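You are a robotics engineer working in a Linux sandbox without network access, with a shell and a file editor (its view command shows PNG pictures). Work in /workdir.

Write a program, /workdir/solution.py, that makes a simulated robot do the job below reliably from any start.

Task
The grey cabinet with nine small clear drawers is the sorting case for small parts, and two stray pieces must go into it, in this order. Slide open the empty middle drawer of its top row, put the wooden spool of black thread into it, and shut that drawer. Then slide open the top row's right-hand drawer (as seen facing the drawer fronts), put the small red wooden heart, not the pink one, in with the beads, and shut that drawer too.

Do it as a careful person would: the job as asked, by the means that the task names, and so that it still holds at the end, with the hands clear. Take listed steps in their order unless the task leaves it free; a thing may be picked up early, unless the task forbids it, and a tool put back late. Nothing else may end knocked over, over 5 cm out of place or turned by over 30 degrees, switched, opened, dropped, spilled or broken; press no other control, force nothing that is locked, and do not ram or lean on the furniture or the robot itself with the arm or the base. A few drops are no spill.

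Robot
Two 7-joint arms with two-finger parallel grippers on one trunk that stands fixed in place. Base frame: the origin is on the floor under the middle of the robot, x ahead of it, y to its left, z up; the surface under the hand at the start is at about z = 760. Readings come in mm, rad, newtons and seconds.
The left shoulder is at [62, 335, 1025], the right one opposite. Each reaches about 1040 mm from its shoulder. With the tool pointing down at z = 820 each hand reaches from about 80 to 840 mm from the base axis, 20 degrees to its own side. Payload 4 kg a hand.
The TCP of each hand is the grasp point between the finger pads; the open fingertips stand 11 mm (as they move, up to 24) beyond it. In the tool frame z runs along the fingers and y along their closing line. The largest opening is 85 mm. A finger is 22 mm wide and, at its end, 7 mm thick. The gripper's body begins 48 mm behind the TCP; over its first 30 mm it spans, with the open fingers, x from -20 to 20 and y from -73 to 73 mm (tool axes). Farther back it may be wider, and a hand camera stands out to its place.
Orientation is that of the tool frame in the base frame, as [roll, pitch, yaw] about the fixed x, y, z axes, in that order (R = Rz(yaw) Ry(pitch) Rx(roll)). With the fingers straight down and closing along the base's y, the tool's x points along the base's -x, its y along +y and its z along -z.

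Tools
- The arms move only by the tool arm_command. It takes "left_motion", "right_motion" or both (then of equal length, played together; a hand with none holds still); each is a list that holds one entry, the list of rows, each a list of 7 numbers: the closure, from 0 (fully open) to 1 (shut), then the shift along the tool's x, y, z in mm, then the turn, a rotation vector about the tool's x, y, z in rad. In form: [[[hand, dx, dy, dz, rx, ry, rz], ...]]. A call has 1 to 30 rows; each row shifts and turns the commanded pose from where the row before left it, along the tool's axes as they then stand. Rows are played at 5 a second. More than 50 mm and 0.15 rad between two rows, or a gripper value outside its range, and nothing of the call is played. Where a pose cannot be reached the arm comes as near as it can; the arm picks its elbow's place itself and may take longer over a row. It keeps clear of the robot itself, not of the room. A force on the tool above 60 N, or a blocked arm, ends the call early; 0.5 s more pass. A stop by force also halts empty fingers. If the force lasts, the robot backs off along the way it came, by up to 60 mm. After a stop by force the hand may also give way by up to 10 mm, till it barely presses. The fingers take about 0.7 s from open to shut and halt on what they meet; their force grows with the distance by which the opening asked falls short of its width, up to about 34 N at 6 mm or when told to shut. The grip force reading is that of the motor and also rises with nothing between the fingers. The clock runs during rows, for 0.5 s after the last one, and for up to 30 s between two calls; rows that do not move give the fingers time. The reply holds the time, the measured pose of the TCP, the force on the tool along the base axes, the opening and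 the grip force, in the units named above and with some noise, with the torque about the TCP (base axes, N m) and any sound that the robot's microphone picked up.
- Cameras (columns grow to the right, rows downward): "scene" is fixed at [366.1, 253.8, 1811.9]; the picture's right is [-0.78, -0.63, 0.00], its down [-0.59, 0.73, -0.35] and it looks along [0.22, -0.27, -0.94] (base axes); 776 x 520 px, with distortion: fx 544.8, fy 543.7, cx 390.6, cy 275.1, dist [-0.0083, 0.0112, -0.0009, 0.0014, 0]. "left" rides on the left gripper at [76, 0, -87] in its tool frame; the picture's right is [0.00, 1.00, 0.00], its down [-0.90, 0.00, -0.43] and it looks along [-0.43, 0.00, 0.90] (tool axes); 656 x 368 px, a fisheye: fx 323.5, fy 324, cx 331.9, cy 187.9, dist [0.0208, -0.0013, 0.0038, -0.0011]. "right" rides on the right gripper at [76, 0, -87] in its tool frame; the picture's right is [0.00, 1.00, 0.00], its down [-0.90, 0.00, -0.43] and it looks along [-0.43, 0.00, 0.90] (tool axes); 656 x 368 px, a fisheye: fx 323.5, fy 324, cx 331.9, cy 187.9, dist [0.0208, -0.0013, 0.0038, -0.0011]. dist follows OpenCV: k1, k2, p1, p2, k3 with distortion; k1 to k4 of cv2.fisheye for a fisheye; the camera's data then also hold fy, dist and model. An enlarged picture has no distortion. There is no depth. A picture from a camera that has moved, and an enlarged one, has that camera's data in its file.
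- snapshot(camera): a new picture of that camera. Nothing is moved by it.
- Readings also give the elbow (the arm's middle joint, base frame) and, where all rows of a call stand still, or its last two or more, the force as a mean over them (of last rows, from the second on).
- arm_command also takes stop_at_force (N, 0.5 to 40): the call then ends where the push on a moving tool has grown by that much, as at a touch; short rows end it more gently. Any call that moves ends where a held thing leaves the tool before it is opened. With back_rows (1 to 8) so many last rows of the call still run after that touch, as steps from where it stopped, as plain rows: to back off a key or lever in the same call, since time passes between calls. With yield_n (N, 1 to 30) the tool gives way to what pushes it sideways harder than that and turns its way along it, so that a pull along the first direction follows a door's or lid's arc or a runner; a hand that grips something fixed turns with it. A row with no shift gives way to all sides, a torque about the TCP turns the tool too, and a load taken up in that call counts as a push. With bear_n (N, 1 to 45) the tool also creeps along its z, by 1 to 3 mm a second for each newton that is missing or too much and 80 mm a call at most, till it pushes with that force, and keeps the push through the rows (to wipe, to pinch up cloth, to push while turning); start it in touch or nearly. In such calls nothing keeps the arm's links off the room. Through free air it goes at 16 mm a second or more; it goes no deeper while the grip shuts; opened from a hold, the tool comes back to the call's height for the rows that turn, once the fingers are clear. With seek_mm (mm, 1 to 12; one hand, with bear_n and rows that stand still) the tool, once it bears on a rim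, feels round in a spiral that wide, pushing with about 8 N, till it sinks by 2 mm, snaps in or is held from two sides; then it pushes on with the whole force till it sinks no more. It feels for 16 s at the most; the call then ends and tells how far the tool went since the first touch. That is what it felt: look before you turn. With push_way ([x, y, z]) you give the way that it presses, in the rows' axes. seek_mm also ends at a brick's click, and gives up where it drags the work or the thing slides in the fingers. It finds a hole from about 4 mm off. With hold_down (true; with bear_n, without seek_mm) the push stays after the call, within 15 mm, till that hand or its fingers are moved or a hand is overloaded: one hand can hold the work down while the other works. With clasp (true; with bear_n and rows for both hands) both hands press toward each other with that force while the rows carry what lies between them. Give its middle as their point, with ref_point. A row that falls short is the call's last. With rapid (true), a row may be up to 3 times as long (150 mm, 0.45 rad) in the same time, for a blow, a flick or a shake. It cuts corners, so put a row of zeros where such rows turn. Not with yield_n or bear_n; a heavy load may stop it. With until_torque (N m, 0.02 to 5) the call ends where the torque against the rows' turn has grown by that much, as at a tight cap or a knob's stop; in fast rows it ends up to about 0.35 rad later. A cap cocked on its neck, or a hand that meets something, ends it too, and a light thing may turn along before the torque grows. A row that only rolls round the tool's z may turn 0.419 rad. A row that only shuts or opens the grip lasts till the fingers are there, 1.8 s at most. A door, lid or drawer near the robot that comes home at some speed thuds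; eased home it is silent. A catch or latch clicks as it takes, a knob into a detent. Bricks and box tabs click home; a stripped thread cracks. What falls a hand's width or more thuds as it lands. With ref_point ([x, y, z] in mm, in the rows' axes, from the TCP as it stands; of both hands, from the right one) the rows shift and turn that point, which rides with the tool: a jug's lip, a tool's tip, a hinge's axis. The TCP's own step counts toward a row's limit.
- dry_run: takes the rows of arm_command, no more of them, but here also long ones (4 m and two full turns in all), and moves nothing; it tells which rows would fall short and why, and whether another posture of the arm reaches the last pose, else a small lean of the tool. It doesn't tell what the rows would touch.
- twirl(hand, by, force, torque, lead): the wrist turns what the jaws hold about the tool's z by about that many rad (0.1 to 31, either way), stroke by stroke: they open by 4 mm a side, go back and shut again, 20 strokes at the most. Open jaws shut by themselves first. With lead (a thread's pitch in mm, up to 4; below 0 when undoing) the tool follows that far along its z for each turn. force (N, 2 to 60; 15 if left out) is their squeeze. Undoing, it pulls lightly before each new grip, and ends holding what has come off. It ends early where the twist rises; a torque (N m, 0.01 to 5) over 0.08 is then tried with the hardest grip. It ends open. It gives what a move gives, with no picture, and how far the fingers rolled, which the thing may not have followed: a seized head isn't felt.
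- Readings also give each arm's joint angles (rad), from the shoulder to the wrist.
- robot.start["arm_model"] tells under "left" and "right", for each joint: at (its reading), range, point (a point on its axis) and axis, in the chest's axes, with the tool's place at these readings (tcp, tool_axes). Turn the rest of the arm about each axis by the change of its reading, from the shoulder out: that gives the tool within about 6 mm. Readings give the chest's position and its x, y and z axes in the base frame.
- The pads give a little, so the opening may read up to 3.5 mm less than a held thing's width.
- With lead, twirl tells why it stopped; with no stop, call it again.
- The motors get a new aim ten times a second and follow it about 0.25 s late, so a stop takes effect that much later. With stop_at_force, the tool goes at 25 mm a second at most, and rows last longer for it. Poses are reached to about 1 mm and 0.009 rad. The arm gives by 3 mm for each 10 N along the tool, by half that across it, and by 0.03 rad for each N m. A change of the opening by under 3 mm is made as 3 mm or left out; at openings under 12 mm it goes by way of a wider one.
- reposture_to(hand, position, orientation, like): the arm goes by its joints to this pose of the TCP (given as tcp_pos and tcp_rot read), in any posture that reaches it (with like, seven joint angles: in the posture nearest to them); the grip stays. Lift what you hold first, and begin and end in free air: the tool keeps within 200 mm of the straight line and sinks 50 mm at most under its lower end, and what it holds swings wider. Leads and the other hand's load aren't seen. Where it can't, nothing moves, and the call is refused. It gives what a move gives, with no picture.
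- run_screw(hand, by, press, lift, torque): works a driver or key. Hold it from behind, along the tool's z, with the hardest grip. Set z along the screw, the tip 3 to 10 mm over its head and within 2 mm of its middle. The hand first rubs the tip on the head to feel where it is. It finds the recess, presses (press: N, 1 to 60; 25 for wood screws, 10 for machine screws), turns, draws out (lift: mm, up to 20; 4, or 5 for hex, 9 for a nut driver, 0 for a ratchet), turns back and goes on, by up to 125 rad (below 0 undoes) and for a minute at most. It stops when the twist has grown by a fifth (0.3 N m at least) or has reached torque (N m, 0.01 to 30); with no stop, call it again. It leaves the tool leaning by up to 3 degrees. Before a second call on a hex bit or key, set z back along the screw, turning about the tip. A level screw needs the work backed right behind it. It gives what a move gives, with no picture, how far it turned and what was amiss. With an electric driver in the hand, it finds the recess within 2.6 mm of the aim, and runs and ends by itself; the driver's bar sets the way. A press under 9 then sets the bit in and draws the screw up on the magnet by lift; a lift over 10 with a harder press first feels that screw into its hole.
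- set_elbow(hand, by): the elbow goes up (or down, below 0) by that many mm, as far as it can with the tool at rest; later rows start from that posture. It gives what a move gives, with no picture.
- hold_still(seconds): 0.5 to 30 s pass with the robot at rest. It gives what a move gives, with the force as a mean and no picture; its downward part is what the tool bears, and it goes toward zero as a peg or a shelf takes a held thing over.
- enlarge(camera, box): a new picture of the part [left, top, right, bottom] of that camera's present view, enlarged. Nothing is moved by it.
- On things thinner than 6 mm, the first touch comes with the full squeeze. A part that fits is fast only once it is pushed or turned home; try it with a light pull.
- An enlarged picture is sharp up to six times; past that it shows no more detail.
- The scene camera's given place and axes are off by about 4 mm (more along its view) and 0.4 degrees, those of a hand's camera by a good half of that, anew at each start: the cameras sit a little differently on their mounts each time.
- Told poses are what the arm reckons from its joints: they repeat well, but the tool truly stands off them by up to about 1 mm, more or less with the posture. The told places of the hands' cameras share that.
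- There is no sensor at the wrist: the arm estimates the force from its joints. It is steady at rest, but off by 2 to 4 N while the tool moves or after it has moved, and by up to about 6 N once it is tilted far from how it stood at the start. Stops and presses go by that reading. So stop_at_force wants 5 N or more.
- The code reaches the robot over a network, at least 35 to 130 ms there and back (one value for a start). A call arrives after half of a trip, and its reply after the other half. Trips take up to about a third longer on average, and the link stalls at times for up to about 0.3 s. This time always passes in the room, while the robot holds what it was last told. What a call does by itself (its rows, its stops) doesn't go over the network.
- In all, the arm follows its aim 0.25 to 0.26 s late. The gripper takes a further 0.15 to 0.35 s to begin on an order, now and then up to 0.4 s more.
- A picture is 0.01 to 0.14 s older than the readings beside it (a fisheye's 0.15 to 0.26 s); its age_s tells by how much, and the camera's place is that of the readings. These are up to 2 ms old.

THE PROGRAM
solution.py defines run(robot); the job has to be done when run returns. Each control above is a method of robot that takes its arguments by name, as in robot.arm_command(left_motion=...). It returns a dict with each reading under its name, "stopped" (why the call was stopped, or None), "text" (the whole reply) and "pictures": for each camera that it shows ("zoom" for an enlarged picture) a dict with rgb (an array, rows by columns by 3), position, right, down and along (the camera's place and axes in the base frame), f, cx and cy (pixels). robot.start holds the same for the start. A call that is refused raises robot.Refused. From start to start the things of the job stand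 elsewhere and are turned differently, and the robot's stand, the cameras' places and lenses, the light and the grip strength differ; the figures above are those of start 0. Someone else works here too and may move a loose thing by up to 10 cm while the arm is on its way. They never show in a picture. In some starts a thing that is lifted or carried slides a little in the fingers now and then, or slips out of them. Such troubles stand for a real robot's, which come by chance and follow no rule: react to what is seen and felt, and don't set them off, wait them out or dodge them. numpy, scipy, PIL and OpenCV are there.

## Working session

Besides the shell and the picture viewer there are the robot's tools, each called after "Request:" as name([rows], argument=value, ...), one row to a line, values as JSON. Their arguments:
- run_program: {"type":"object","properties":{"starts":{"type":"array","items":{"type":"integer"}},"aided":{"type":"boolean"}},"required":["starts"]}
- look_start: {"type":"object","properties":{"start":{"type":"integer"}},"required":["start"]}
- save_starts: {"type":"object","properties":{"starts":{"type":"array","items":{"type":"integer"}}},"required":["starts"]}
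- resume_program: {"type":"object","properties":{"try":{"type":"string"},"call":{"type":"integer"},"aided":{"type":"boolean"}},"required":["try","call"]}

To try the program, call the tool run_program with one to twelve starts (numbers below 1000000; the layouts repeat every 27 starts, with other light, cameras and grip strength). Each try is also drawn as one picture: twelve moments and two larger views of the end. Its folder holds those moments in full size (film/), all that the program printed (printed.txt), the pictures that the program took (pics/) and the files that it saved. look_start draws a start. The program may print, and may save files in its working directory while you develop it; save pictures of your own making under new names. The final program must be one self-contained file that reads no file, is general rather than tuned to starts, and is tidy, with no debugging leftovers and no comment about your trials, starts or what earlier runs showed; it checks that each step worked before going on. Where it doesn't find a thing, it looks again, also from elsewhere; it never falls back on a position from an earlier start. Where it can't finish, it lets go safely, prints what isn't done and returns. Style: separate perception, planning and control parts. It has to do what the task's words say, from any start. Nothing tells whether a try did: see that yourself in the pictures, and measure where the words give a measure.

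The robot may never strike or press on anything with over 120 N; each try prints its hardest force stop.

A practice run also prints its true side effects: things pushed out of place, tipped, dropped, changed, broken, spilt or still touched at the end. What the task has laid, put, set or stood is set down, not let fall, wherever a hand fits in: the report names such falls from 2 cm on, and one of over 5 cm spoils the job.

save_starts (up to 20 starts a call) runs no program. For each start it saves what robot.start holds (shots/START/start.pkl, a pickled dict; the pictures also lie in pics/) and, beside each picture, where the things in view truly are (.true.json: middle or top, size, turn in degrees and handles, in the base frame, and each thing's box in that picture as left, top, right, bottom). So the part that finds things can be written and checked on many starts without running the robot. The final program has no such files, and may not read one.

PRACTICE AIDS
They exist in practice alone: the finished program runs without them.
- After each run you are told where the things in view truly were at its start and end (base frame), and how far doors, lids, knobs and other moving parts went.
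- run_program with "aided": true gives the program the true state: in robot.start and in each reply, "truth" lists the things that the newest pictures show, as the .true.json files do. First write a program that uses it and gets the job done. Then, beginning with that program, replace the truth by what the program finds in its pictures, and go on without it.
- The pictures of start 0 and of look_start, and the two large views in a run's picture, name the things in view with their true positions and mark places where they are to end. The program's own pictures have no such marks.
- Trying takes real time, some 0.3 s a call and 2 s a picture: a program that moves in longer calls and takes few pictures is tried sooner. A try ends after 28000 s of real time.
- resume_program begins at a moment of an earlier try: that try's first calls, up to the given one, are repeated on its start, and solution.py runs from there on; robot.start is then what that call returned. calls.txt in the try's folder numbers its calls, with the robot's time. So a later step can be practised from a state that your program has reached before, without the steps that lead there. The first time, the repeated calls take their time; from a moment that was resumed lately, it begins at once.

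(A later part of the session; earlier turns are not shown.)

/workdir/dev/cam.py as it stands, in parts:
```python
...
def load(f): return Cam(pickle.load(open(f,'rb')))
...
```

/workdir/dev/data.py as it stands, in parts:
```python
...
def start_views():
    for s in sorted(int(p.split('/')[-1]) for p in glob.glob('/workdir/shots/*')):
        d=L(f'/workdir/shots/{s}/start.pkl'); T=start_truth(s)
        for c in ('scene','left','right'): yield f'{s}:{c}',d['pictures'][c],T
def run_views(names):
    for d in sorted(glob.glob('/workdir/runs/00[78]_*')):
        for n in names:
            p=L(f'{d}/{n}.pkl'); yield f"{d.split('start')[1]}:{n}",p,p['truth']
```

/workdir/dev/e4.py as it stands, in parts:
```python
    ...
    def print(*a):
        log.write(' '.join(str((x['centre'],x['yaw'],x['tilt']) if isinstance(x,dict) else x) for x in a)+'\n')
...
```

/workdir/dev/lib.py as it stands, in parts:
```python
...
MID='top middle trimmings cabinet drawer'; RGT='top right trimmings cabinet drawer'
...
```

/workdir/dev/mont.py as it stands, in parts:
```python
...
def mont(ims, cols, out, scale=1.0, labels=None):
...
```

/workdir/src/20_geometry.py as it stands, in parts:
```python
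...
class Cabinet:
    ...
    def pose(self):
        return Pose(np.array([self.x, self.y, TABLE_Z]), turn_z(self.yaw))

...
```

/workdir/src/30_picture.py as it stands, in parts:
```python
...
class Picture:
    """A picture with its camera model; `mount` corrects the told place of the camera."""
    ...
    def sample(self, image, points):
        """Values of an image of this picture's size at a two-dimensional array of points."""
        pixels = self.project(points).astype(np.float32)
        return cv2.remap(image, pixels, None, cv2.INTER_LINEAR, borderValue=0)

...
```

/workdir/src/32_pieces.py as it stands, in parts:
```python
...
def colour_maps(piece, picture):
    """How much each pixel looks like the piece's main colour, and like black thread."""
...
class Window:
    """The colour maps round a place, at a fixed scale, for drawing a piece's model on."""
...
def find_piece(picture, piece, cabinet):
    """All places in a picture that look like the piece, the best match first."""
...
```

```bash
cd /workdir && cat src/31_cabinet.py src/32_pieces.py
```

```text
# ---- The cabinet, by its white labels and tabs ---------------------------------------

def front_pattern():
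    """Points on a top drawer's front with +1 where it is white and -1 where it is dark."""
    white = [[0, y, LABEL_Z + z] for y, z in ((-21, 0), (21, 0), (-10, 4), (10, 4))]
    white += [[-0.7 * TAB_DEPTH, y, TAB_Z] for y in (-26, 0, 26)]
    dark = [[0, y, LABEL_Z + 12] for y in (-16, 0, 16)]
    dark += [[0, y, LABEL_Z + 2] for y in (-43, -34, 34, 43)]
    return np.array(white + dark, float), np.array([1.0] * len(white) + [-1.0] * len(dark))


def correlation(values, signs):
    values = values - values.mean(-1, keepdims=True)
    return values @ signs / np.sqrt(((values ** 2).sum(-1) + 25.0 * len(signs)) * len(signs))


def search_cabinet(picture):
    """The rough place of the cabinet: where the pattern of its nine fronts fits best."""
    points, signs = front_pattern()
    points = np.vstack([points + [0, c * COLUMN_PITCH, -r * ROW_PITCH] for c, r in DRAWERS])
    signs = np.tile(signs, len(DRAWERS))
    image = picture.whiteness(1.2)

    def best(places, yaws):
        places = np.column_stack([places, np.full(len(places), TABLE_Z)])
        fits = np.array([correlation(picture.sample(image, places[:, None] + points @ turn_z(yaw).T),
                                     signs) for yaw in yaws])
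        i, j = np.unravel_index(fits.argmax(), fits.shape)
        return places[j, :2], yaws[i]

    place, yaw = best(grid(np.arange(560, 1000, 6), np.arange(-300, 301, 10)),
                      np.radians(np.arange(-32, 33, 4)))
    place, yaw = best(place + grid(np.arange(-12, 13, 2), np.arange(-12, 13, 2)),
                      yaw + np.radians(np.arange(-4, 5)))
    return Cabinet(place[0], place[1], yaw)


def search_slide(picture, cabinet, column):
    """Roughly how far a top drawer is out."""
    points, signs = front_pattern()
    slides = np.arange(-4.0, TRAVEL + 8)
    local = points + [0, column * COLUMN_PITCH, 0] - slides[:, None, None] * [1.0, 0, 0]
    values = picture.sample(picture.whiteness(0.8), cabinet.pose.to_base(local))
    return float(slides[correlation(np.log(values + 20) * 100, signs).argmax()])


def measure_label(picture, image, cabinet, column, row, reach):
    """The pixel of a label's middle, from its outline near the expected place, or None."""
    step, edge = 0.5, 1.5
    middle, axes = cabinet.label(column, row), cabinet.pose.R
    ny, nz = round(LABEL_WIDTH / 2 / step), round(LABEL_HEIGHT / 2 / step)
    free, e = round(reach / step), round(edge / step)
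    ys = np.arange(-ny - free - e, ny + free + e + 1) * step
    zs = np.arange(-nz - free - e, nz + free + e + 1) * step
    points = middle + ys[None, :, None] * axes[:, 1] + zs[:, None, None] * UP
    if not picture.shows(points[::len(zs) - 1, ::len(ys) - 1]).all():
        return None
    patch = picture.sample(image, points)
    rise_z = cv2.blur(patch[2 * e:, e:-e] - patch[:-2 * e, e:-e], (2 * ny + 1, 1))
    rise_y = cv2.blur(patch[e:-e, 2 * e:] - patch[e:-e, :-2 * e], (1, 2 * nz - 3))
    n = 2 * free + 1
    top, bottom = -rise_z[2 * nz:, ny:ny + n], rise_z[:n, ny:ny + n]
    left, right = -rise_y[nz:nz + n, 2 * ny:], rise_y[nz:nz + n, :n]
    fit = top + 0.5 * bottom + left + right
    i, j = np.unravel_index(fit.argmax(), fit.shape)
    weakest = min(top[i, j], left[i, j], right[i, j])
    if not (0 < i < n - 1 and 0 < j < n - 1) or weakest < 0.08 * patch.max():
        return None

    def peak(before, at, after):
        return 0.5 * (before - after) / min(before - 2 * at + after, -1e-6)

    dz = (i - free + peak(*fit[i - 1:i + 2, j])) * step
    dy = (j - free + peak(*fit[i, j - 1:j + 2])) * step
    return picture.project(middle + dy * axes[:, 1] + dz * UP)


def measure_labels(picture, cabinet, reach):
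    image = picture.whiteness(0.5)
    found = {drawer: measure_label(picture, image, cabinet, *drawer, reach) for drawer in DRAWERS}
    return {drawer: pixel for drawer, pixel in found.items() if pixel is not None}


def label_errors(picture, cabinet, labels):
    return picture.project([cabinet.label(*d) for d in labels]) - np.array(list(labels.values()))


def fit_cabinet(picture, guess, columns=()):
    """The cabinet near the guess, with the slides of these top drawers; None if not seen."""
    def build(values):
        return Cabinet(*values[:3], {**guess.slides, **dict(zip(columns, values[3:]))})

    cabinet = guess
    for reach in (8.0, 4.0, 2.5):
        if reach > 3:
            for column in columns:
                cabinet = cabinet.with_slide(column, search_slide(picture, cabinet, column))
        labels = measure_labels(picture, cabinet, reach)
        if len(labels) < 4:
            return None
        start = np.array([cabinet.x, cabinet.y, cabinet.yaw] + [cabinet.out(c) for c in columns])
        scale = np.array([1.0, 1.0, 0.005] + [1.0] * len(columns))
        cabinet = build(least_squares(
            lambda v: np.append(label_errors(picture, build(v), labels), 0.01 * (v - start) / scale),
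            start, x_scale=scale, loss="soft_l1", f_scale=0.7).x)
    errors = np.linalg.norm(label_errors(picture, cabinet, labels), axis=1)
    good = {drawer for drawer, error in zip(labels, errors) if error < 2.5}
    if len(good) < 4 + len(columns) or any((column, 0) not in good for column in columns):
        return None
    return cabinet


def calibrate_mount(sightings):
    """How a hand's camera truly sits, from pictures of the cabinet with the wrist turned over.

    `sightings` holds pairs of a picture's data and the cabinet as fitted in that picture.
    """
    measured = [(data, measure_labels(Picture(data), cabinet, 3.0)) for data, cabinet in sightings]
    spread = np.array([3.0, 3.0, 3.0, 0.005, 0.005, 0.005])
    last = sightings[-1][1]

    def errors(values):
        cabinet = Cabinet(*values[:3], last.slides)
        parts = [label_errors(Picture(data, values[3:]), cabinet, labels).ravel() / 0.3
                 for data, labels in measured]
        return np.concatenate(parts + [values[3:] / spread])

    start = np.append([last.x, last.y, last.yaw], np.zeros(6))
    return least_squares(errors, start, x_scale=np.append([1, 1, 0.005], spread), loss="soft_l1").x[3:]


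# ---- The pieces, by drawing their models over colour maps ----------------------------

def ramp(values, zero, one):
    return np.clip((values - zero) / (one - zero), 0.0, 1.0)


def hue_saturation_value(picture):
    smooth = cv2.GaussianBlur(picture.rgb.astype(np.float32) / 255, (0, 0), 0.6)
    hue, saturation, value = cv2.split(cv2.cvtColor(smooth, cv2.COLOR_RGB2HSV))
    return (hue + 180) % 360 - 180, saturation, value


def colour_maps(piece, picture):
    """How much each pixel looks like the piece's main colour, and like black thread."""
    hue, saturation, value = hue_saturation_value(picture)
    if piece is HEART:
        red = ramp(hue, -12, -7) * ramp(hue, 26, 14) * ramp(saturation, 0.3, 0.45)
        return red * ramp(value, 0.06, 0.12), np.zeros_like(red)
    around = cv2.GaussianBlur(value, (0, 0), 25)
    black = ramp(value / np.maximum(around, 0.2), 0.65, 0.45) * ramp(saturation * value, 0.11, 0.06)
    wood = (ramp(hue, 8, 16) * ramp(hue, 58, 44) * ramp(saturation, 0.14, 0.24)
            * ramp(saturation, 0.8, 0.68))
    return wood * (1 - black), black


def faces(piece, pose, eye):
    """Outlines of the piece from back to front, each with the index of its colour map."""
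    if piece is HEART:
        return [(0, heart_outline(HEART_THICKNESS / 2))]
    near = 1.0 if pose.to_local(eye)[2] > 0 else -1.0
    end, inner = near * SPOOL_LENGTH / 2, near * (SPOOL_LENGTH / 2 - FLANGE)
    parts = [(0, SPOOL_RADIUS, -end, -inner), (1, THREAD_RADIUS, -inner, inner),
             (0, SPOOL_RADIUS, inner, end), (1, BORE_RADIUS, end, end)]
    return [(colour, np.vstack([circle(r, a), circle(r, b)])) for colour, r, a, b in parts]


def resting_pose(piece, lying, level, x, y, yaw):
    if piece is HEART:
        return Pose(np.array([x, y, level + HEART_THICKNESS / 2]), turn_z(yaw))
    if lying:
        return Pose(np.array([x, y, level + SPOOL_RADIUS]), turn_z(yaw) @ turn([0, np.pi / 2, 0]))
    return Pose(np.array([x, y, level + SPOOL_LENGTH / 2]), np.eye(3))


class Window:
    """The colour maps round a place, at a fixed scale, for drawing a piece's model on."""

    SIZE, MM_PER_PIXEL = 128, 0.8

    def __init__(self, picture, maps, piece, middle):
        self.piece, self.eye = piece, picture.pose.p
        self.depth = np.linalg.norm(middle - self.eye)
        along = (middle - self.eye) / self.depth
        right = np.cross(picture.pose.R[:, 1], along)
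        right /= np.linalg.norm(right)
        self.axes = np.column_stack([right, np.cross(along, right), along])
        steps = (np.arange(self.SIZE) - self.SIZE / 2) * self.MM_PER_PIXEL
        points = middle + steps[None, :, None] * right + steps[:, None, None] * self.axes[:, 1]
        self.main, self.black = (picture.sample(image, points) for image in maps)
        self.blur = max(0.8, 0.6 * self.depth / picture.focal[0] / self.MM_PER_PIXEL)

    def match(self, pose):
        """The overlap, over the union, of the drawn model and the colours in the picture."""
        drawn = np.zeros((self.SIZE, self.SIZE, 2), np.uint8)
        for colour, outline in faces(self.piece, pose, self.eye):
            local = (pose.to_base(outline) - self.eye) @ self.axes
            pixels = local[:, :2] / local[:, 2:] * self.depth / self.MM_PER_PIXEL + self.SIZE / 2
            pixels = np.round(pixels * 16).astype(np.int32)
            polygon = pixels if self.piece is HEART else cv2.convexHull(pixels)
            cv2.fillPoly(drawn, [polygon], (0, 255) if colour else (255, 0), cv2.LINE_8, 4)
        near = cv2.dilate(drawn.max(2), np.ones((13, 13), np.uint8)) / np.float32(255)
        main, black = cv2.split(cv2.GaussianBlur(drawn / np.float32(255), (0, 0), self.blur))
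        shared = np.minimum(main, self.main).sum() + np.minimum(black, self.black).sum()
        stray = (near * np.maximum(self.black - black, 0)).sum()
        union = np.maximum(main, self.main * near).sum() + black.sum() + 0.2 * stray
        return float(shared / max(union, 1.0))


def fit_piece(picture, maps, piece, pixel, level):
    """The best fit of the piece resting on a level and covering a pixel, or None."""
    heights = {False: HEART_THICKNESS} if piece is HEART else {False: SPOOL_LENGTH, True: SPOOL_RADIUS}
    best = None
    for lying, height in heights.items():
        seed = picture.on_level(pixel, level + height)
        if seed is None:
            continue
        window = Window(picture, maps, piece, seed)

        def misfit(values, lying=lying, window=window):
            return -window.match(resting_pose(piece, lying, level, *values))

        if piece is HEART:
            starts = [(seed[0] + 2 * np.sin(a), seed[1] - 2 * np.cos(a), a)
                      for a in np.radians(np.arange(0, 360, 20))]
        elif lying:
            starts = [(seed[0] + d * np.cos(a), seed[1] + d * np.sin(a), a)
                      for a in np.radians(np.arange(0, 180, 20)) for d in (-19, 0, 19)]
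        else:
            lower = [picture.on_level(pixel, level + z) for z in (SPOOL_LENGTH, 20, 2)]
            starts = [(p[0], p[1], 0.0) for p in lower]
        start = np.array(min(starts, key=misfit))
        if -misfit(start) < 0.25:
            continue
        simplex = np.vstack([start, start + np.diag([3.0, 3.0, 0.2])])
        result = minimize(misfit, start, method="Nelder-Mead",
                          options={"initial_simplex": simplex, "maxfev": 90, "xatol": 0.1, "fatol": 0.002})
        if best is None or -result.fun > best.match:
            best = Sighting(piece, resting_pose(piece, lying, level, *result.x), level, -result.fun)
    return best


def blobs(image):
    count, _, stats, centres = cv2.connectedComponentsWithStats((image > 0.5).astype(np.uint8))
    return [(centres[i], stats[i, cv2.CC_STAT_AREA]) for i in range(1, count)]


def hidden_by_cabinet(cabinet, eye, point):
    ray = cabinet.pose.to_local(point + np.linspace(0, 1, 150)[:, None] * (eye - point))
    return bool(np.any((ray[:, 0] > 14) & (ray[:, 0] < CABINET_DEPTH) & (ray[:, 2] < CABINET_HEIGHT - 2)
                       & (np.abs(ray[:, 1]) < CABINET_HALF_WIDTH)))


def supports(cabinet, piece):
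    """Levels that the piece may rest on, each with a test of whether it reaches to a point."""
    found = [(TABLE_Z, lambda p: 250 < p[0] < 1100 and abs(p[1]) < 750 and not cabinet.covers(p))]
    if cabinet.out(piece.column) > 30:
        for height in (0.0,) if piece is SPOOL else (0.0, BEAD_HEIGHT):
            found.append((TABLE_Z + FLOOR_Z + height, lambda p: cabinet.in_drawer(piece.column, p)))
    return found


def find_piece(picture, piece, cabinet):
    """All places in a picture that look like the piece, the best match first."""
    maps = colour_maps(piece, picture)
    seeds = [(pixel, area, 180 if piece is HEART else 35) for pixel, area in blobs(maps[0])]
    near_wood = cv2.dilate(maps[0], np.ones((7, 7), np.uint8))
    seeds += [(pixel, area, 300) for pixel, area in blobs(maps[1])
              if area < 40 or near_wood[round(pixel[1]), round(pixel[0])] < 0.5]
    found = []
    for pixel, area, least in seeds:
        fits = []
        for level, reaches in supports(cabinet, piece):
            point = picture.on_level(pixel, level + (3 if piece is HEART else 20))
            if point is None or not reaches(point) or hidden_by_cabinet(cabinet, picture.pose.p, point):
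                continue
            if least < area * (np.linalg.norm(point - picture.pose.p) / picture.focal[0]) ** 2 < 1600:
                fits.append(fit_piece(picture, maps, piece, pixel, level))
        found += sorted(filter(None, fits), key=lambda s: -s.match)[:1]
    distinct = []
    for sighting in sorted(found, key=lambda s: -s.match):
        if all(np.linalg.norm(sighting.pose.p - other.pose.p) > 25 for other in distinct):
            distinct.append(sighting)
    return distinct
```

```bash
cd /workdir && cat dev/base.py dev/e4.py dev/lib.py dev/data.py dev/t8.py dev/t2.py
```

```text
import numpy as np, cv2, pickle, time
from scipy.spatial.transform import Rotation as Rot

def R_of(rpy): return Rot.from_euler('xyz', rpy).as_matrix()
def frame(z, y):
    z=np.array(z,float); z/=np.linalg.norm(z); y=np.array(y,float); y-=z*(y@z); y/=np.linalg.norm(y)
    return np.column_stack([np.cross(y,z),y,z])
class Bot:
    def __init__(s, robot):
        s.r=robot; s.last=robot.start; s.g={h:1-s.last[h+'_gripper_width']/85 for h in ('left','right')}; s.n=0
        for h in s.g: s.g[h]=float(np.clip(s.g[h],0,1))
    def pose(s,h): return np.array(s.last[h+'_tcp_pos']), R_of(s.last[h+'_tcp_rot'])
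    def rows(s,h,p,R,step=40,rstep=0.12,g=None):
        p0,R0=s.pose(h); p=np.array(p,float)
        rv=Rot.from_matrix(R0.T@R).as_rotvec()
        n=int(max(1,np.ceil(np.linalg.norm(p-p0)/step),np.ceil(np.linalg.norm(rv)/rstep)))
        out=[]; Rc=R0
        if g is not None: s.g[h]=g
        for i in range(n):
            out.append([s.g[h],*(Rc.T@(p-p0)/n),*(rv/n)]); Rc=Rc@Rot.from_rotvec(rv/n).as_matrix()
        return [[float(v) for v in r] for r in out]
    def move(s,h,p,R=None,step=40,g=None,**kw):
        if R is None: R=s.pose(h)[1]
        rows=s.rows(h,p,R,step,g=g)
        for i in range(0,len(rows),30):
            s.last=s.r.arm_command(**{h+'_motion':[rows[i:i+30]]},**kw)
            if s.last['stopped']: break
        s.show(h,p); return s.last
    def repost(s,h,p,R,like=None):
        kw={} if like is None else {'like':list(like)}
        s.last=s.r.reposture_to(hand=h,position=[float(v) for v in p],orientation=[float(v) for v in Rot.from_matrix(R).as_euler('xyz')],**kw); s.show(h,p)
    def grip(s,h,g,n=2):
        s.g[h]=g; s.last=s.r.arm_command(**{h+'_motion':[[[g,0,0,0,0,0,0]]*n]}); s.show(h,None)
    def show(s,h,p):
        L=s.last
        print('t',L['clock'],h,'aim',None if p is None else np.round(p,1),'at',L[h+'_tcp_pos'],L[h+'_tcp_rot'],'F',L[h+'_wrist_force'],'w',L[h+'_gripper_width'],L[h+'_grasp_force'],'q',L[h+'_joint angles'],'stop',L['stopped'],'pics',list(L.get('pictures',{})))
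    def snap(s,c,name=None):
        r=s.r.snapshot(camera=c); s.save(r['pictures'][c],name); return r
    def zoom(s,c,box,name=None):
        r=s.r.enlarge(camera=c,box=box); s.save(r['pictures']['zoom'],name); return r
    def save(s,p,name):
        s.n+=1; pickle.dump(p,open(f'{name or s.n}.pkl','wb'))
def thing(rep,name):
    T=rep['truth']
    if isinstance(T,dict): T=T.get('things',T)
    for t in T:
        if t['name']==name: return t
def tell(rep,*keys):
    for t in rep['truth']:
        if any(k in t['name'] for k in keys) and 'inside' not in t['name']: print('   ',t['name'][:22],t.get('centre'),t.get('now',''),t.get('yaw',''),t.get('tilt',''))
def tool(tilt,az=0.):
    t=np.radians(tilt); a=np.radians(az)
    return frame([np.sin(t)*np.cos(a),np.sin(t)*np.sin(a),-np.cos(t)],[np.sin(a),-np.cos(a),0])
SH={'left':np.array([62,335,1025.]),'right':np.array([62,-335,1025.])}
def span(h,p,R): return np.linalg.norm(np.array(p)-R[:,2]*309.5-SH[h])
def run(robot):
    b=Bot(robot); K={}
    def upd(r):
        for t in r['truth']:
            if t['name']=='wooden heart' and 'pink' in K and np.hypot(*(np.array(t['centre'][:2])-K['pink']))<8: continue
            K[t['name']]=t
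    upd(robot.start); K['pink']=np.array(K['top middle trimmings cabinet drawer']['handles'][0][:2])+[-57,-486]
    log=open('log.txt','w',buffering=1)
    def print(*a):
        log.write(' '.join(str((x['centre'],x['yaw'],x['tilt']) if isinstance(x,dict) else x) for x in a)+'\n')
    def snap(c,n):
        robot.hold_still(seconds=0.5)
        r=robot.snapshot(camera=c); upd(r); p=dict(r['pictures'][c]); p['truth']=dict(K); p['seen']=r['truth']
        if c!='scene': p['tool']=b.pose(c); p['width']=b.last[c+'_gripper_width']
        pickle.dump(p,open(n+'.pkl','wb')); return r
    b.show=lambda h,p: (print(b.last['clock'],h,'short',np.round(np.array(b.last[h+'_tcp_pos'])-p,1),b.last[h+'_joint angles']) if p is not None and not b.last['stopped'] and np.linalg.norm(np.array(b.last[h+'_tcp_pos'])-p)>3 else None, print(b.last['clock'],h,'STOP',b.last['text'][:400].replace('\n',' ') if 'as much as was asked' not in b.last['stopped'] else 'touch',b.last[h+'_tcp_pos'],b.last[h+'_wrist_force'],b.last[h+'_gripper_width']) if b.last['stopped'] else None)
    park={'left':[380,380,1100],'right':[380,-380,1100]}
    names={0:'top middle trimmings cabinet drawer',1:'top right trimmings cabinet drawer'}
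    for h,s in (('left',1),('right',-1)):
        b.move(h,[430,s*150,1130],frame([0.5,-s*0.15,-0.866],[0,1,0])); snap(h,'survey_'+h)
        H=np.array(K[names[0]]['handles'][0])
        b.move(h,[430,s*150,1130],frame([0,0,-1],[-s,0,0]))
        b.move(h,[430,s*150,1130],tool(0)); snap(h,'top_'+h)
        b.move(h,[H[0]-170,H[1]+s*20,950],tool(80)); snap(h,'front_'+h)
        b.move(h,park[h],tool(10))
    def slide(h,k,to,tag):
        d=K[names[k]]; H=np.array(d['handles'][0]); now=d['now']
        R=tool(58); P=H+[-14,0,1]
        b.move(h,P+[-110,0,40],R,g=0); snap(h,'pre_'+tag)
        b.move(h,P+[-30,0,5],R); b.move(h,P,R,step=10); F0=b.last[h+'_wrist_force']; b.grip(h,1,2)
        w=b.last[h+'_gripper_width']; Fs=[]
        for f in (0.1,0.5,0.9,1):
            b.move(h,P-[(to-now)*f,0,0],R,step=6 if 0.1<f<1 else 2); Fs.append(b.last[h+'_wrist_force'])
        b.grip(h,0,2); b.move(h,P-[(to-now)+30,0,-5],R); b.move(h,P+[-(to-now)-110,0,40],R); snap(h,'post_'+tag)
        print('slide',tag,'w',w,'F0',F0,Fs,'->',K[names[k]]['now'],'cab',[K[n]['centre'][0]+K[n]['now'] for n in names.values()],[K[n]['centre'][1] for n in names.values()],b.last[h+'_joint angles'])
        b.move(h,park[h],tool(10))
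    # spool
    h='left'; H=np.array(K[names[0]]['handles'][0]); goal=np.array([H[0]+10-50,H[1],913.])
    tilt=next(t for t in range(10,50,5) if span(h,goal+[0,0,110],tool(t))<715)
    for it in range(3):
        S=np.array(K['thread spool']['centre']); 
        az=min(range(-90,91,15),key=lambda a:abs(a)+3*max(0,400-span(h,S+[0,0,20],tool(tilt,a)))+3*max(0,span(h,S+[0,0,20],tool(tilt,a))-690))
        R=tool(tilt,az); P=np.array([S[0],S[1],796.])-R[:,2]*5
        b.move(h,P-R[:,2]*(130,60,60)[it],R,g=0); snap(h,'spool%d'%it)
        if it and np.allclose(S,K['thread spool']['centre'],atol=2): break
    print('spool tilt',tilt,'az',az,'it',it,b.last[h+'_joint angles'])
    b.move(h,P,R,step=15,g=1-60/85); snap(h,'spool_in'); b.grip(h,1,2); print('w',b.last[h+'_gripper_width'],b.last[h+'_grasp_force'])
    b.move(h,P+[0,0,40],R,step=15); snap(h,'spool_held'); print(K['thread spool'])
    b.move(h,[520,H[1]+290,850],tool(tilt)); 
    slide('right',0,113,'o0'); snap(h,'spool_held2'); print(K['thread spool'],b.last[h+'_gripper_width'])
    R=tool(tilt); Q=goal+[0,0,37.5]-R[:,2]*5
    b.move(h,[560,H[1]+190,1030],R); b.move(h,Q-R[:,2]*85,R); snap(h,'spool_over'); print(K['thread spool'],b.last[h+'_gripper_width'])
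    b.move(h,Q-R[:,2]*15,R,step=10,stop_at_force=6); b.move(h,Q,R,step=2,stop_at_force=6)
    b.grip(h,1-37/85,2); b.move(h,Q-R[:,2]*85,R,step=10); b.grip(h,0,1); snap(h,'spool_put'); print(K['thread spool'])
    b.move(h,park[h],tool(10)); slide('right',0,-1.5,'s0')
    # heart
    h='right'; H=np.array(K[names[1]]['handles'][0]); goal=np.array([H[0]+10-36,H[1],913.])
    tilt=next(t for t in range(0,50,5) if span(h,goal+[0,0,100],tool(t))<720)
    for it in range(3):
        S=np.array(K['wooden heart']['centre']); az=(K['wooden heart']['yaw']+90+120)%180-120
        R=tool(0,az); P=np.array([S[0],S[1],784.5])
        b.move(h,P-R[:,2]*(130,60,60)[it],R,g=0); snap(h,'heart%d'%it)
        if it and np.allclose(S,K['wooden heart']['centre'],atol=2): break
    b.move(h,P+[0,0,6],R,step=15,g=1-46/85); b.move(h,P-[0,0,8],R,step=1,stop_at_force=5); z=b.pose(h)[0][2]
    b.move(h,[P[0],P[1],z+2.5],R); snap(h,'heart_in'); b.grip(h,1,2); print('heart tilt',tilt,'az',az,'z',z,b.pose(h)[0],'w',b.last[h+'_gripper_width'],b.last[h+'_grasp_force'],b.last[h+'_wrist_force'])
    w=b.last[h+'_gripper_width']
    b.move(h,P+[0,0,40],R,step=15); snap(h,'heart_held'); print(K['wooden heart'])
    b.move(h,[500,H[1]-290,850],tool(tilt)); 
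    slide('left',1,113,'o1'); snap(h,'heart_held2'); print(K['wooden heart'],b.last[h+'_gripper_width'])
    R=tool(tilt); Q=goal+[0,0,2.5+16*np.sin(np.radians(tilt))+2]-R[:,2]*22
    b.move(h,[560,H[1]-190,1030],R); b.move(h,Q-R[:,2]*75,R); snap(h,'heart_over'); print(K['wooden heart'],b.last[h+'_gripper_width'])
    b.move(h,Q-R[:,2]*15,R,step=10,stop_at_force=6); b.move(h,Q,R,step=2,stop_at_force=6)
    b.grip(h,1-(w+7)/85,2); print(b.last[h+'_wrist_force']); b.move(h,Q-R[:,2]*75,R,step=10); b.grip(h,0,1); snap(h,'heart_put'); print(K['wooden heart'])
    b.move(h,[500,-250,1060],tool(40)); slide('right',1,-1.5,'s1')
import glob, pickle, sys, time, json
sys.path.insert(0,'/workdir/dev')
from mont import mont
for _f in sorted(glob.glob('/workdir/src/*.py')): exec(compile(open(_f).read(),_f,'exec'))
np.set_printoptions(suppress=True,precision=2,linewidth=200)
def L(f): return pickle.load(open(f,'rb'))
MID='top middle trimmings cabinet drawer'; RGT='top right trimmings cabinet drawer'
exec(open('/workdir/dev/data.py').read())
def start_truth(s):
    T={}
    for c in ('scene','left','right'):
        for t in json.load(open(f'/workdir/shots/{s}/pics/000_{c}.true.json'))['things']: T.setdefault(t['name'],t)
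    return T
def start_views():
    for s in sorted(int(p.split('/')[-1]) for p in glob.glob('/workdir/shots/*')):
        d=L(f'/workdir/shots/{s}/start.pkl'); T=start_truth(s)
        for c in ('scene','left','right'): yield f'{s}:{c}',d['pictures'][c],T
def run_views(names):
    for d in sorted(glob.glob('/workdir/runs/00[78]_*')):
        for n in names:
            p=L(f'{d}/{n}.pkl'); yield f"{d.split('start')[1]}:{n}",p,p['truth']
exec(open('/workdir/dev/lib.py').read())
import itertools
def cab(T): 
    h=T[MID]['handles'][0]; return Cabinet(h[0]+7.6+T[MID]['now'],h[1],0,{0:T[MID]['now'],-1:T[RGT]['now']})
R={}
for name,p,T in itertools.chain(start_views(),run_views(['survey_left','survey_right','top_left','top_right','heart0','heart1','spool0','spool1'])):
    P=Picture(p); c=cab(T)
    for pc,k in ((SPOOL,'thread spool'),(HEART,'wooden heart')):
        if pc is SPOOL and 'heart' in name: continue
        t=time.time(); F=find_piece(P,pc,c); t=time.time()-t; C=np.array(T[k]['centre'])
        good=[f for f in F if np.linalg.norm(f.pose.p-C)<25]; bad=[f for f in F if np.linalg.norm(f.pose.p-C)>=25]
        kind=name.split(':')[1]; r=R.setdefault((pc.name,kind),dict(g=[],b=[],e=[],miss=[],t=[],y=[]))
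        r['t'].append(t); r['b']+= [(round(f.match,2),name,f.pose.p.round()) for f in bad]
        if good:
            r['g'].append(good[0].match); r['e'].append(np.linalg.norm(good[0].pose.p-C))
            if pc is HEART: r['y'].append(abs(np.degrees(wrap(np.arctan2(good[0].pose.R[1,0],good[0].pose.R[0,0])-np.radians(T[k]['yaw'])))))
        elif P.shows(C*1.,12): r['miss'].append(name.split(':')[0])
for k,r in R.items():
    print(k,'match',np.percentile(r['g'] or [0],[0,20,50]),'err',np.percentile(r['e'] or [0],[50,100]),'yaw',np.percentile(r['y'] or [0],[50,100]),'miss',' '.join(r['miss']),'bad',[(a,b,c.tolist()) for a,b,c in sorted(r['b'],key=lambda x:-x[0])[:2]],'t',round(max(r['t']),1))
exec(open('/workdir/dev/lib.py').read())
for d in sorted(glob.glob('runs/00[78]_*')):
    for h in ('left','right'):
        S=[]; out=[]
        for n in ('survey_','front_'):
            p=L(f'{d}/{n}{h}.pkl'); T=np.array(p['truth'][MID]['handles'][0][:2])+[7.6,0]
            t=time.time(); P=Picture(p); g=search_cabinet(P); t=time.time()-t; c=fit_cabinet(P,g)
            if c is None: print(d,h,n,'none',g); continue
            lab=measure_labels(P,c,3); e=label_errors(P,c,lab)
            out.append(f"g{np.array([g.x-T[0],g.y-T[1],np.degrees(g.yaw)])} f{np.array([c.x-T[0],c.y-T[1],np.degrees(c.yaw)])} n{len(lab)} rms{np.sqrt((e**2).mean()):.2f}")
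            S.append((p,c))
        m=calibrate_mount(S); P=Picture(S[1][0],m); c=fit_cabinet(P,S[1][1]); lab=measure_labels(P,c,3); e=label_errors(P,c,lab)
        print(d[-7:],h[0],*out,'| m',m[:3],np.degrees(m[3:]),np.array([c.x-T[0],c.y-T[1],np.degrees(c.yaw)]),f'rms{np.sqrt((e**2).mean()):.2f}')
print(t)
```

```bash
cd /workdir && python3 - <<'E'
import pickle, json, numpy as np
d=pickle.load(open('shots/0/start.pkl','rb'))
print([k for k in d]); print(json.dumps(d['arm_model'])[:3000])
print(d['text'][:1500])
T={}
for c in ('scene','left','right'):
    for t in json.load(open(f'shots/0/pics/000_{c}.true.json'))['things']: T.setdefault(t['name'],t)
for k,t in T.items(): print(k,t.get('centre'),t.get('size'))
for s in range(0,40,4):
    d=pickle.load(open(f'shots/{s}/start.pkl','rb')); print(s,d['left_tcp_pos'],d['right_tcp_pos'],d['chest position'],d['chest axes'][0],d['pictures']['scene']['position'], d['left_joint angles'],d['right_joint angles'])
E
```

```text
['stopped', 'text', 'clock', 'left_tcp_pos', 'left_tcp_rot', 'left_wrist_force', 'left_moment', 'left_gripper_width', 'left_grasp_force', 'left_joint angles', 'left_elbow', 'right_tcp_pos', 'right_tcp_rot', 'right_wrist_force', 'right_moment', 'right_gripper_width', 'right_grasp_force', 'right_joint angles', 'right_elbow', 'chest position', 'chest axes', 'pictures', 'arm_model']
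{"left": {"at": [0.44646, 0.00646, -0.05917, 1.36921, 0.00035, 1.76592, 2.63597], "range": [[-3.05433, 3.05433], [-2.19911, 2.19911], [-3.05433, 3.05433], [0.03491, 2.53073], [-3.05433, 3.05433], [-2.04204, 2.04204], [-3.05433, 3.05433]], "point": [[60.0, 330.0, -128.4], [62.3, 334.8, 0.0], [66.3, 340.0, 210.4], [64.4, 333.9, 420.8], [240.2, 229.3, 461.2], [331.1, 178.8, 481.7], [331.0, 178.6, 314.2]], "axis": [[0.0, 0.0, -1.0], [0.4318, 0.902, 0.0], [0.0058, -0.0028, 1.0], [0.4843, 0.8749, -0.0004], [0.8584, -0.475, 0.1939], [0.4842, 0.875, 0.0], [0.0, 0.0, -1.0]], "slides": [false, false, false, false, false, false, false], "tcp": [331.0, 178.6, 172.2], "tool_axes": [[-1.0, -0.0001, 0.0], [-0.0001, 1.0, 0.0], [0.0, 0.0, -1.0]]}, "right": {"at": [0.62989, 0.16232, -0.02339, 1.31528, 0.00419, 1.66504, 2.48901], "range": [[-3.05433, 3.05433], [-2.19911, 2.19911], [-3.05433, 3.05433], [0.03491, 2.53073], [-3.05433, 3.05433], [-2.04204, 2.04204], [-3.05433, 3.05433]], "point": [[60.0, -330.0, -128.4], [63.2, -334.3, 0.0], [94.4, -319.5, 207.6], [118.0, -294.4, 415.3], [279.0, -163.3, 434.7], [362.7, -99.1, 444.6], [362.5, -99.1, 277.1]], "axis": [[0.0, 0.0, 1.0], [-0.5891, 0.8081, 0.0], [-0.1305, -0.0952, -0.9869], [-0.6076, 0.7942, 0.0038], [-0.791, -0.6047, -0.0932], [-0.6073, 0.7945, -0.0004], [0.0005, 0.0009, 1.0]], "slides": [false, false, false, false, false, false, false], "tcp": [362.4, -99.2, 135.1], "tool_axes": [[-1.0, -0.0001, 0.0005], [-0.0001, 1.0, -0.0009], [-0.0005, -0.0009, -1.0]]}}
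clock: 0.0
left_tcp_pos: [330.9, 178.5, 1196.8]
left_tcp_rot: [3.141, 0.0, 3.141]
left_wrist_force: [0.0, 0.0, 0.0]
left_moment: [0.0, 0.0, 0.0]
left_gripper_width: 85.0
left_grasp_force: 0.0
left_joint angles: [0.447, 0.007, -0.059, 1.37, 0.0, 1.766, 2.635]
left_elbow: [63.9, 334.0, 1446.0]
right_tcp_pos: [362.5, -99.3, 1159.8]
right_tcp_rot: [-3.142, 0.0, -3.142]
right_wrist_force: [0.0, 0.0, 0.0]
right_moment: [0.0, 0.0, 0.0]
right_gripper_width: 85.0
right_grasp_force: 0.0
right_joint angles: [0.63, 0.162, -0.023, 1.316, 0.003, 1.665, 2.489]
right_elbow: [117.8, -294.0, 1440.2]
chest position: [0.1, 0.1, 1024.9]
chest axes: [[1.0, -0.0002, 0.0], [0.0002, 1.0, 0.0], [0.0, 0.0, 1.0]]
top middle trimmings cabinet drawer [800.0, 70.0, 929.0] None
thread spool [433.0, 295.0, 781.0] [28.0, 28.0, 43.0]
top right trimmings cabinet drawer [800.0, -46.0, 929.0] None
wooden heart [639.0, -158.0, 762.0] [32.0, 29.0, 5.0]
top right trimmings cabinet drawer inside None [102.0, 135.0]
0 [330.9, 178.5, 1196.8] [362.5, -99.3, 1159.8] [0.1, 0.1, 1024.9] [1.0, -0.0002, 0.0] [ 366.1  253.8 1811.9] [0.447, 0.007, -0.059, 1.37, 0.0, 1.766, 2.635] [0.63, 0.162, -0.023, 1.316, 0.003, 1.665, 2.489]
4 [358.3, 113.9, 1159.5] [404.8, -218.7, 1160.0] [-0.2, 0.0, 1024.9] [1.0, -0.0002, 0.0] [ 528.5  153.6 1850.6] [0.543, 0.136, -0.096, 1.349, 0.012, 1.658, 2.506] [2.377, -0.456, 1.478, 1.398, 0.463, 1.766, 2.33]
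8 [369.1, 71.7, 1160.0] [305.7, -219.0, 1231.5] [0.0, 0.0, 1024.7] [1.0, -0.0002, 0.0] [ 632.1 -242.  1848.9] [0.545, 0.225, -0.202, 1.241, 0.045, 1.679, 2.405] [1.279, -0.124, 0.719, 1.347, 0.086, 1.887, 2.604]
12 [353.7, 126.5, 1160.4] [322.8, -193.0, 1236.8] [-0.1, -0.1, 1024.9] [1.0, -0.0002, 0.0] [ 637.9 -348.7 1838.2] [0.592, 0.105, -0.01, 1.381, 0.0, 1.655, 2.539] [0.517, -0.003, 0.04, 1.25, 0.0, 1.897, 2.665]
16 [346.9, 145.2, 1211.1] [355.1, -124.7, 1159.8] [0.1, 0.1, 1024.7] [1.0, -0.0002, 0.0] [ 590.2   89.5 1854.1] [0.401, 0.094, -0.192, 1.232, 0.019, 1.817, 2.553] [0.567, 0.112, -0.044, 1.375, 0.005, 1.655, 2.531]
20 [348.1, 142.5, 1186.1] [393.0, -238.9, 1160.4] [0.1, -0.1, 1024.9] [1.0, -0.0002, 0.0] [ 567.5  -39.1 1864.4] [0.524, 0.082, -0.054, 1.325, 0.005, 1.735, 2.562] [-0.768, 0.321, -1.442, 1.388, 0.321, 1.702, 2.519]
24 [355.5, 122.7, 1160.2] [347.5, -144.5, 1184.2] [0.0, -0.1, 1024.8] [1.0, 0.0, 0.0] [ 432.3 -207.1 1776.9] [0.56, 0.115, -0.056, 1.37, 0.005, 1.656, 2.527] [0.564, 0.077, -0.005, 1.337, 0.002, 1.73, 2.571]
28 [410.4, 206.5, 1160.0] [341.6, -157.7, 1228.3] [0.2, -0.1, 1024.8] [1.0, -0.0002, 0.0] [ 527.9  294.5 1834.3] [-0.431, 0.267, -1.047, 1.318, 0.23, 1.686, 2.573] [0.511, 0.072, -0.038, 1.197, 0.003, 1.871, 2.594]
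32 [342.4, 156.4, 1202.3] [353.2, -129.9, 1159.9] [-0.0, -0.2, 1024.7] [1.0, -0.0002, 0.0] [ 707.8  185.7 1873.4] [0.442, 0.063, -0.117, 1.295, 0.007, 1.787, 2.585] [0.552, 0.101, -0.051, 1.388, 0.005, 1.653, 2.539]
36 [358.0, 115.4, 1160.0] [391.2, -240.7, 1183.4] [-0.0, 0.1, 1024.7] [1.0, -0.0002, 0.0] [ 468.4   71.4 1822.4] [0.63, 0.129, 0.012, 1.354, -0.002, 1.658, 2.524] [-0.649, 0.201, -1.148, 1.314, 0.185, 1.74, 2.681]
```

View /workdir/start0/pics/000_scene.png

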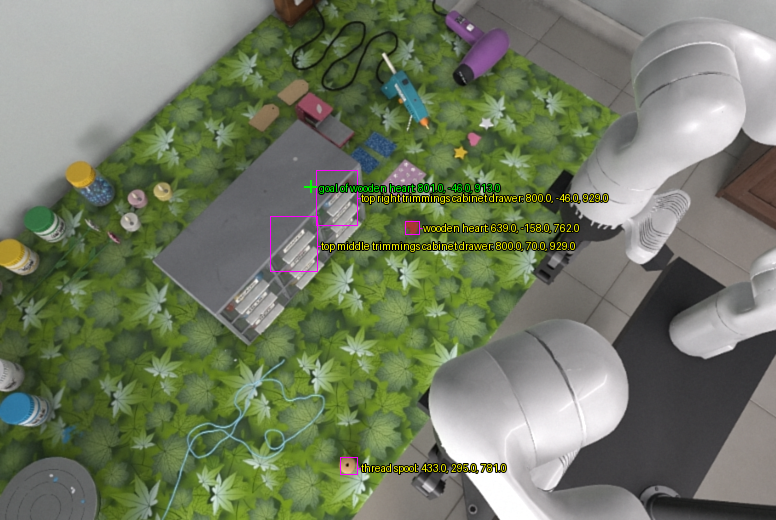

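```bash
cd /workdir && cat dev/mont.py && cat > dev/t9.py <<'E'
exec(open('/workdir/dev/lib.py').read())
import itertools
def cab(T): 
    h=T[MID]['handles'][0]; return Cabinet(h[0]+7.6+T[MID]['now'],h[1],0,{0:T[MID]['now'],-1:T[RGT]['now']})
def crop(P,pc,f):
    maps=colour_maps(pc,P); W=Window(P,maps,pc,f.pose.p)
    steps=(np.arange(128)-64)*0.8
    pts=f.pose.p+steps[None,:,None]*W.axes[:,0]+steps[:,None,None]*W.axes[:,1]
    im=P.sample(P.rgb,pts); m=np.dstack([W.main,W.main*0,W.black])*255
    return np.vstack([im,m.astype(np.uint8)])
B=[];G=[]
for name,p,T in itertools.chain(itertools.islice(start_views(),0,120),run_views(['survey_left','survey_right','top_left','top_right','spool0','spool1'])):
    P=Picture(p); c=cab(T); C=np.array(T['thread spool']['centre'])
    for f in find_piece(P,SPOOL,c):
        (G if np.linalg.norm(f.pose.p-C)<25 else B).append((f.match,name+(' L' if abs(f.pose.R[2,2])<.5 else ''),crop(P,SPOOL,f),f.pose.p))
B.sort(key=lambda x:-x[0]); G.sort(key=lambda x:x[0])
S=B[:20]+G[:10]+G[10::max(1,(len(G)-10)//10)][:10]
mont([s[2] for s in S],10,'view/false.png',1,[f'{s[0]:.2f} {s[1]}' for s in S])
print([(s[1],s[3].round().tolist()) for s in B[:20]])
E
time python3 dev/t9.py
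```

```text
import pickle, sys, cv2, numpy as np
def mont(ims, cols, out, scale=1.0, labels=None):
    h=max(i.shape[0] for i in ims); w=max(i.shape[1] for i in ims)
    rows=(len(ims)+cols-1)//cols
    M=np.zeros((rows*h,cols*w,3),np.uint8)
    for k,i in enumerate(ims):
        i=np.ascontiguousarray(i).copy()
        if labels: cv2.putText(i,str(labels[k]),(5,22),0,0.7,(255,255,0),2)
        M[k//cols*h:k//cols*h+i.shape[0],k%cols*w:k%cols*w+i.shape[1]]=i
    if scale!=1: M=cv2.resize(M,None,fx=scale,fy=scale,interpolation=cv2.INTER_AREA if scale<1 else cv2.INTER_CUBIC)
    cv2.imwrite(out,M[:,:,::-1])
if __name__=='__main__':
    cam=sys.argv[1]; out=sys.argv[2]; cols=int(sys.argv[3]); sc=float(sys.argv[4]); ss=list(map(int,sys.argv[5:]))
    mont([pickle.load(open(f'shots/{s}/start.pkl','rb'))['pictures'][cam]['rgb'] for s in ss],cols,out,sc,ss)
[('4:scene L', [289.0, 74.0, 774.0]), ('27:left L', [789.0, -525.0, 774.0]), ('26:spool0', [296.0, -223.0, 782.0]), ('18:left L', [1000.0, -559.0, 774.0]), ('23:right L', [709.0, -459.0, 774.0]), ('26:right L', [919.0, 443.0, 774.0]), ('1:top_left L', [283.0, 73.0, 774.0]), ('8:scene L', [332.0, -143.0, 774.0]), ('1:top_left L', [307.0, 79.0, 774.0]), ('15:right L', [728.0, -458.0, 774.0]), ('7:right L', [770.0, -529.0, 774.0]), ('26:spool1 L', [383.0, -149.0, 774.0]), ('26:spool0 L', [316.0, -290.0, 774.0]), ('0:left L', [925.0, -432.0, 774.0]), ('26:spool0 L', [316.0, -247.0, 774.0]), ('11:left L', [930.0, -479.0, 774.0]), ('8:left L', [881.0, -465.0, 774.0]), ('3:scene L', [413.0, -253.0, 774.0]), ('31:right L', [990.0, 403.0, 774.0]), ('36:right L', [707.0, -492.0, 774.0])]
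real	2m0.492s
user	1m58.065s
sys	0m2.773s
```

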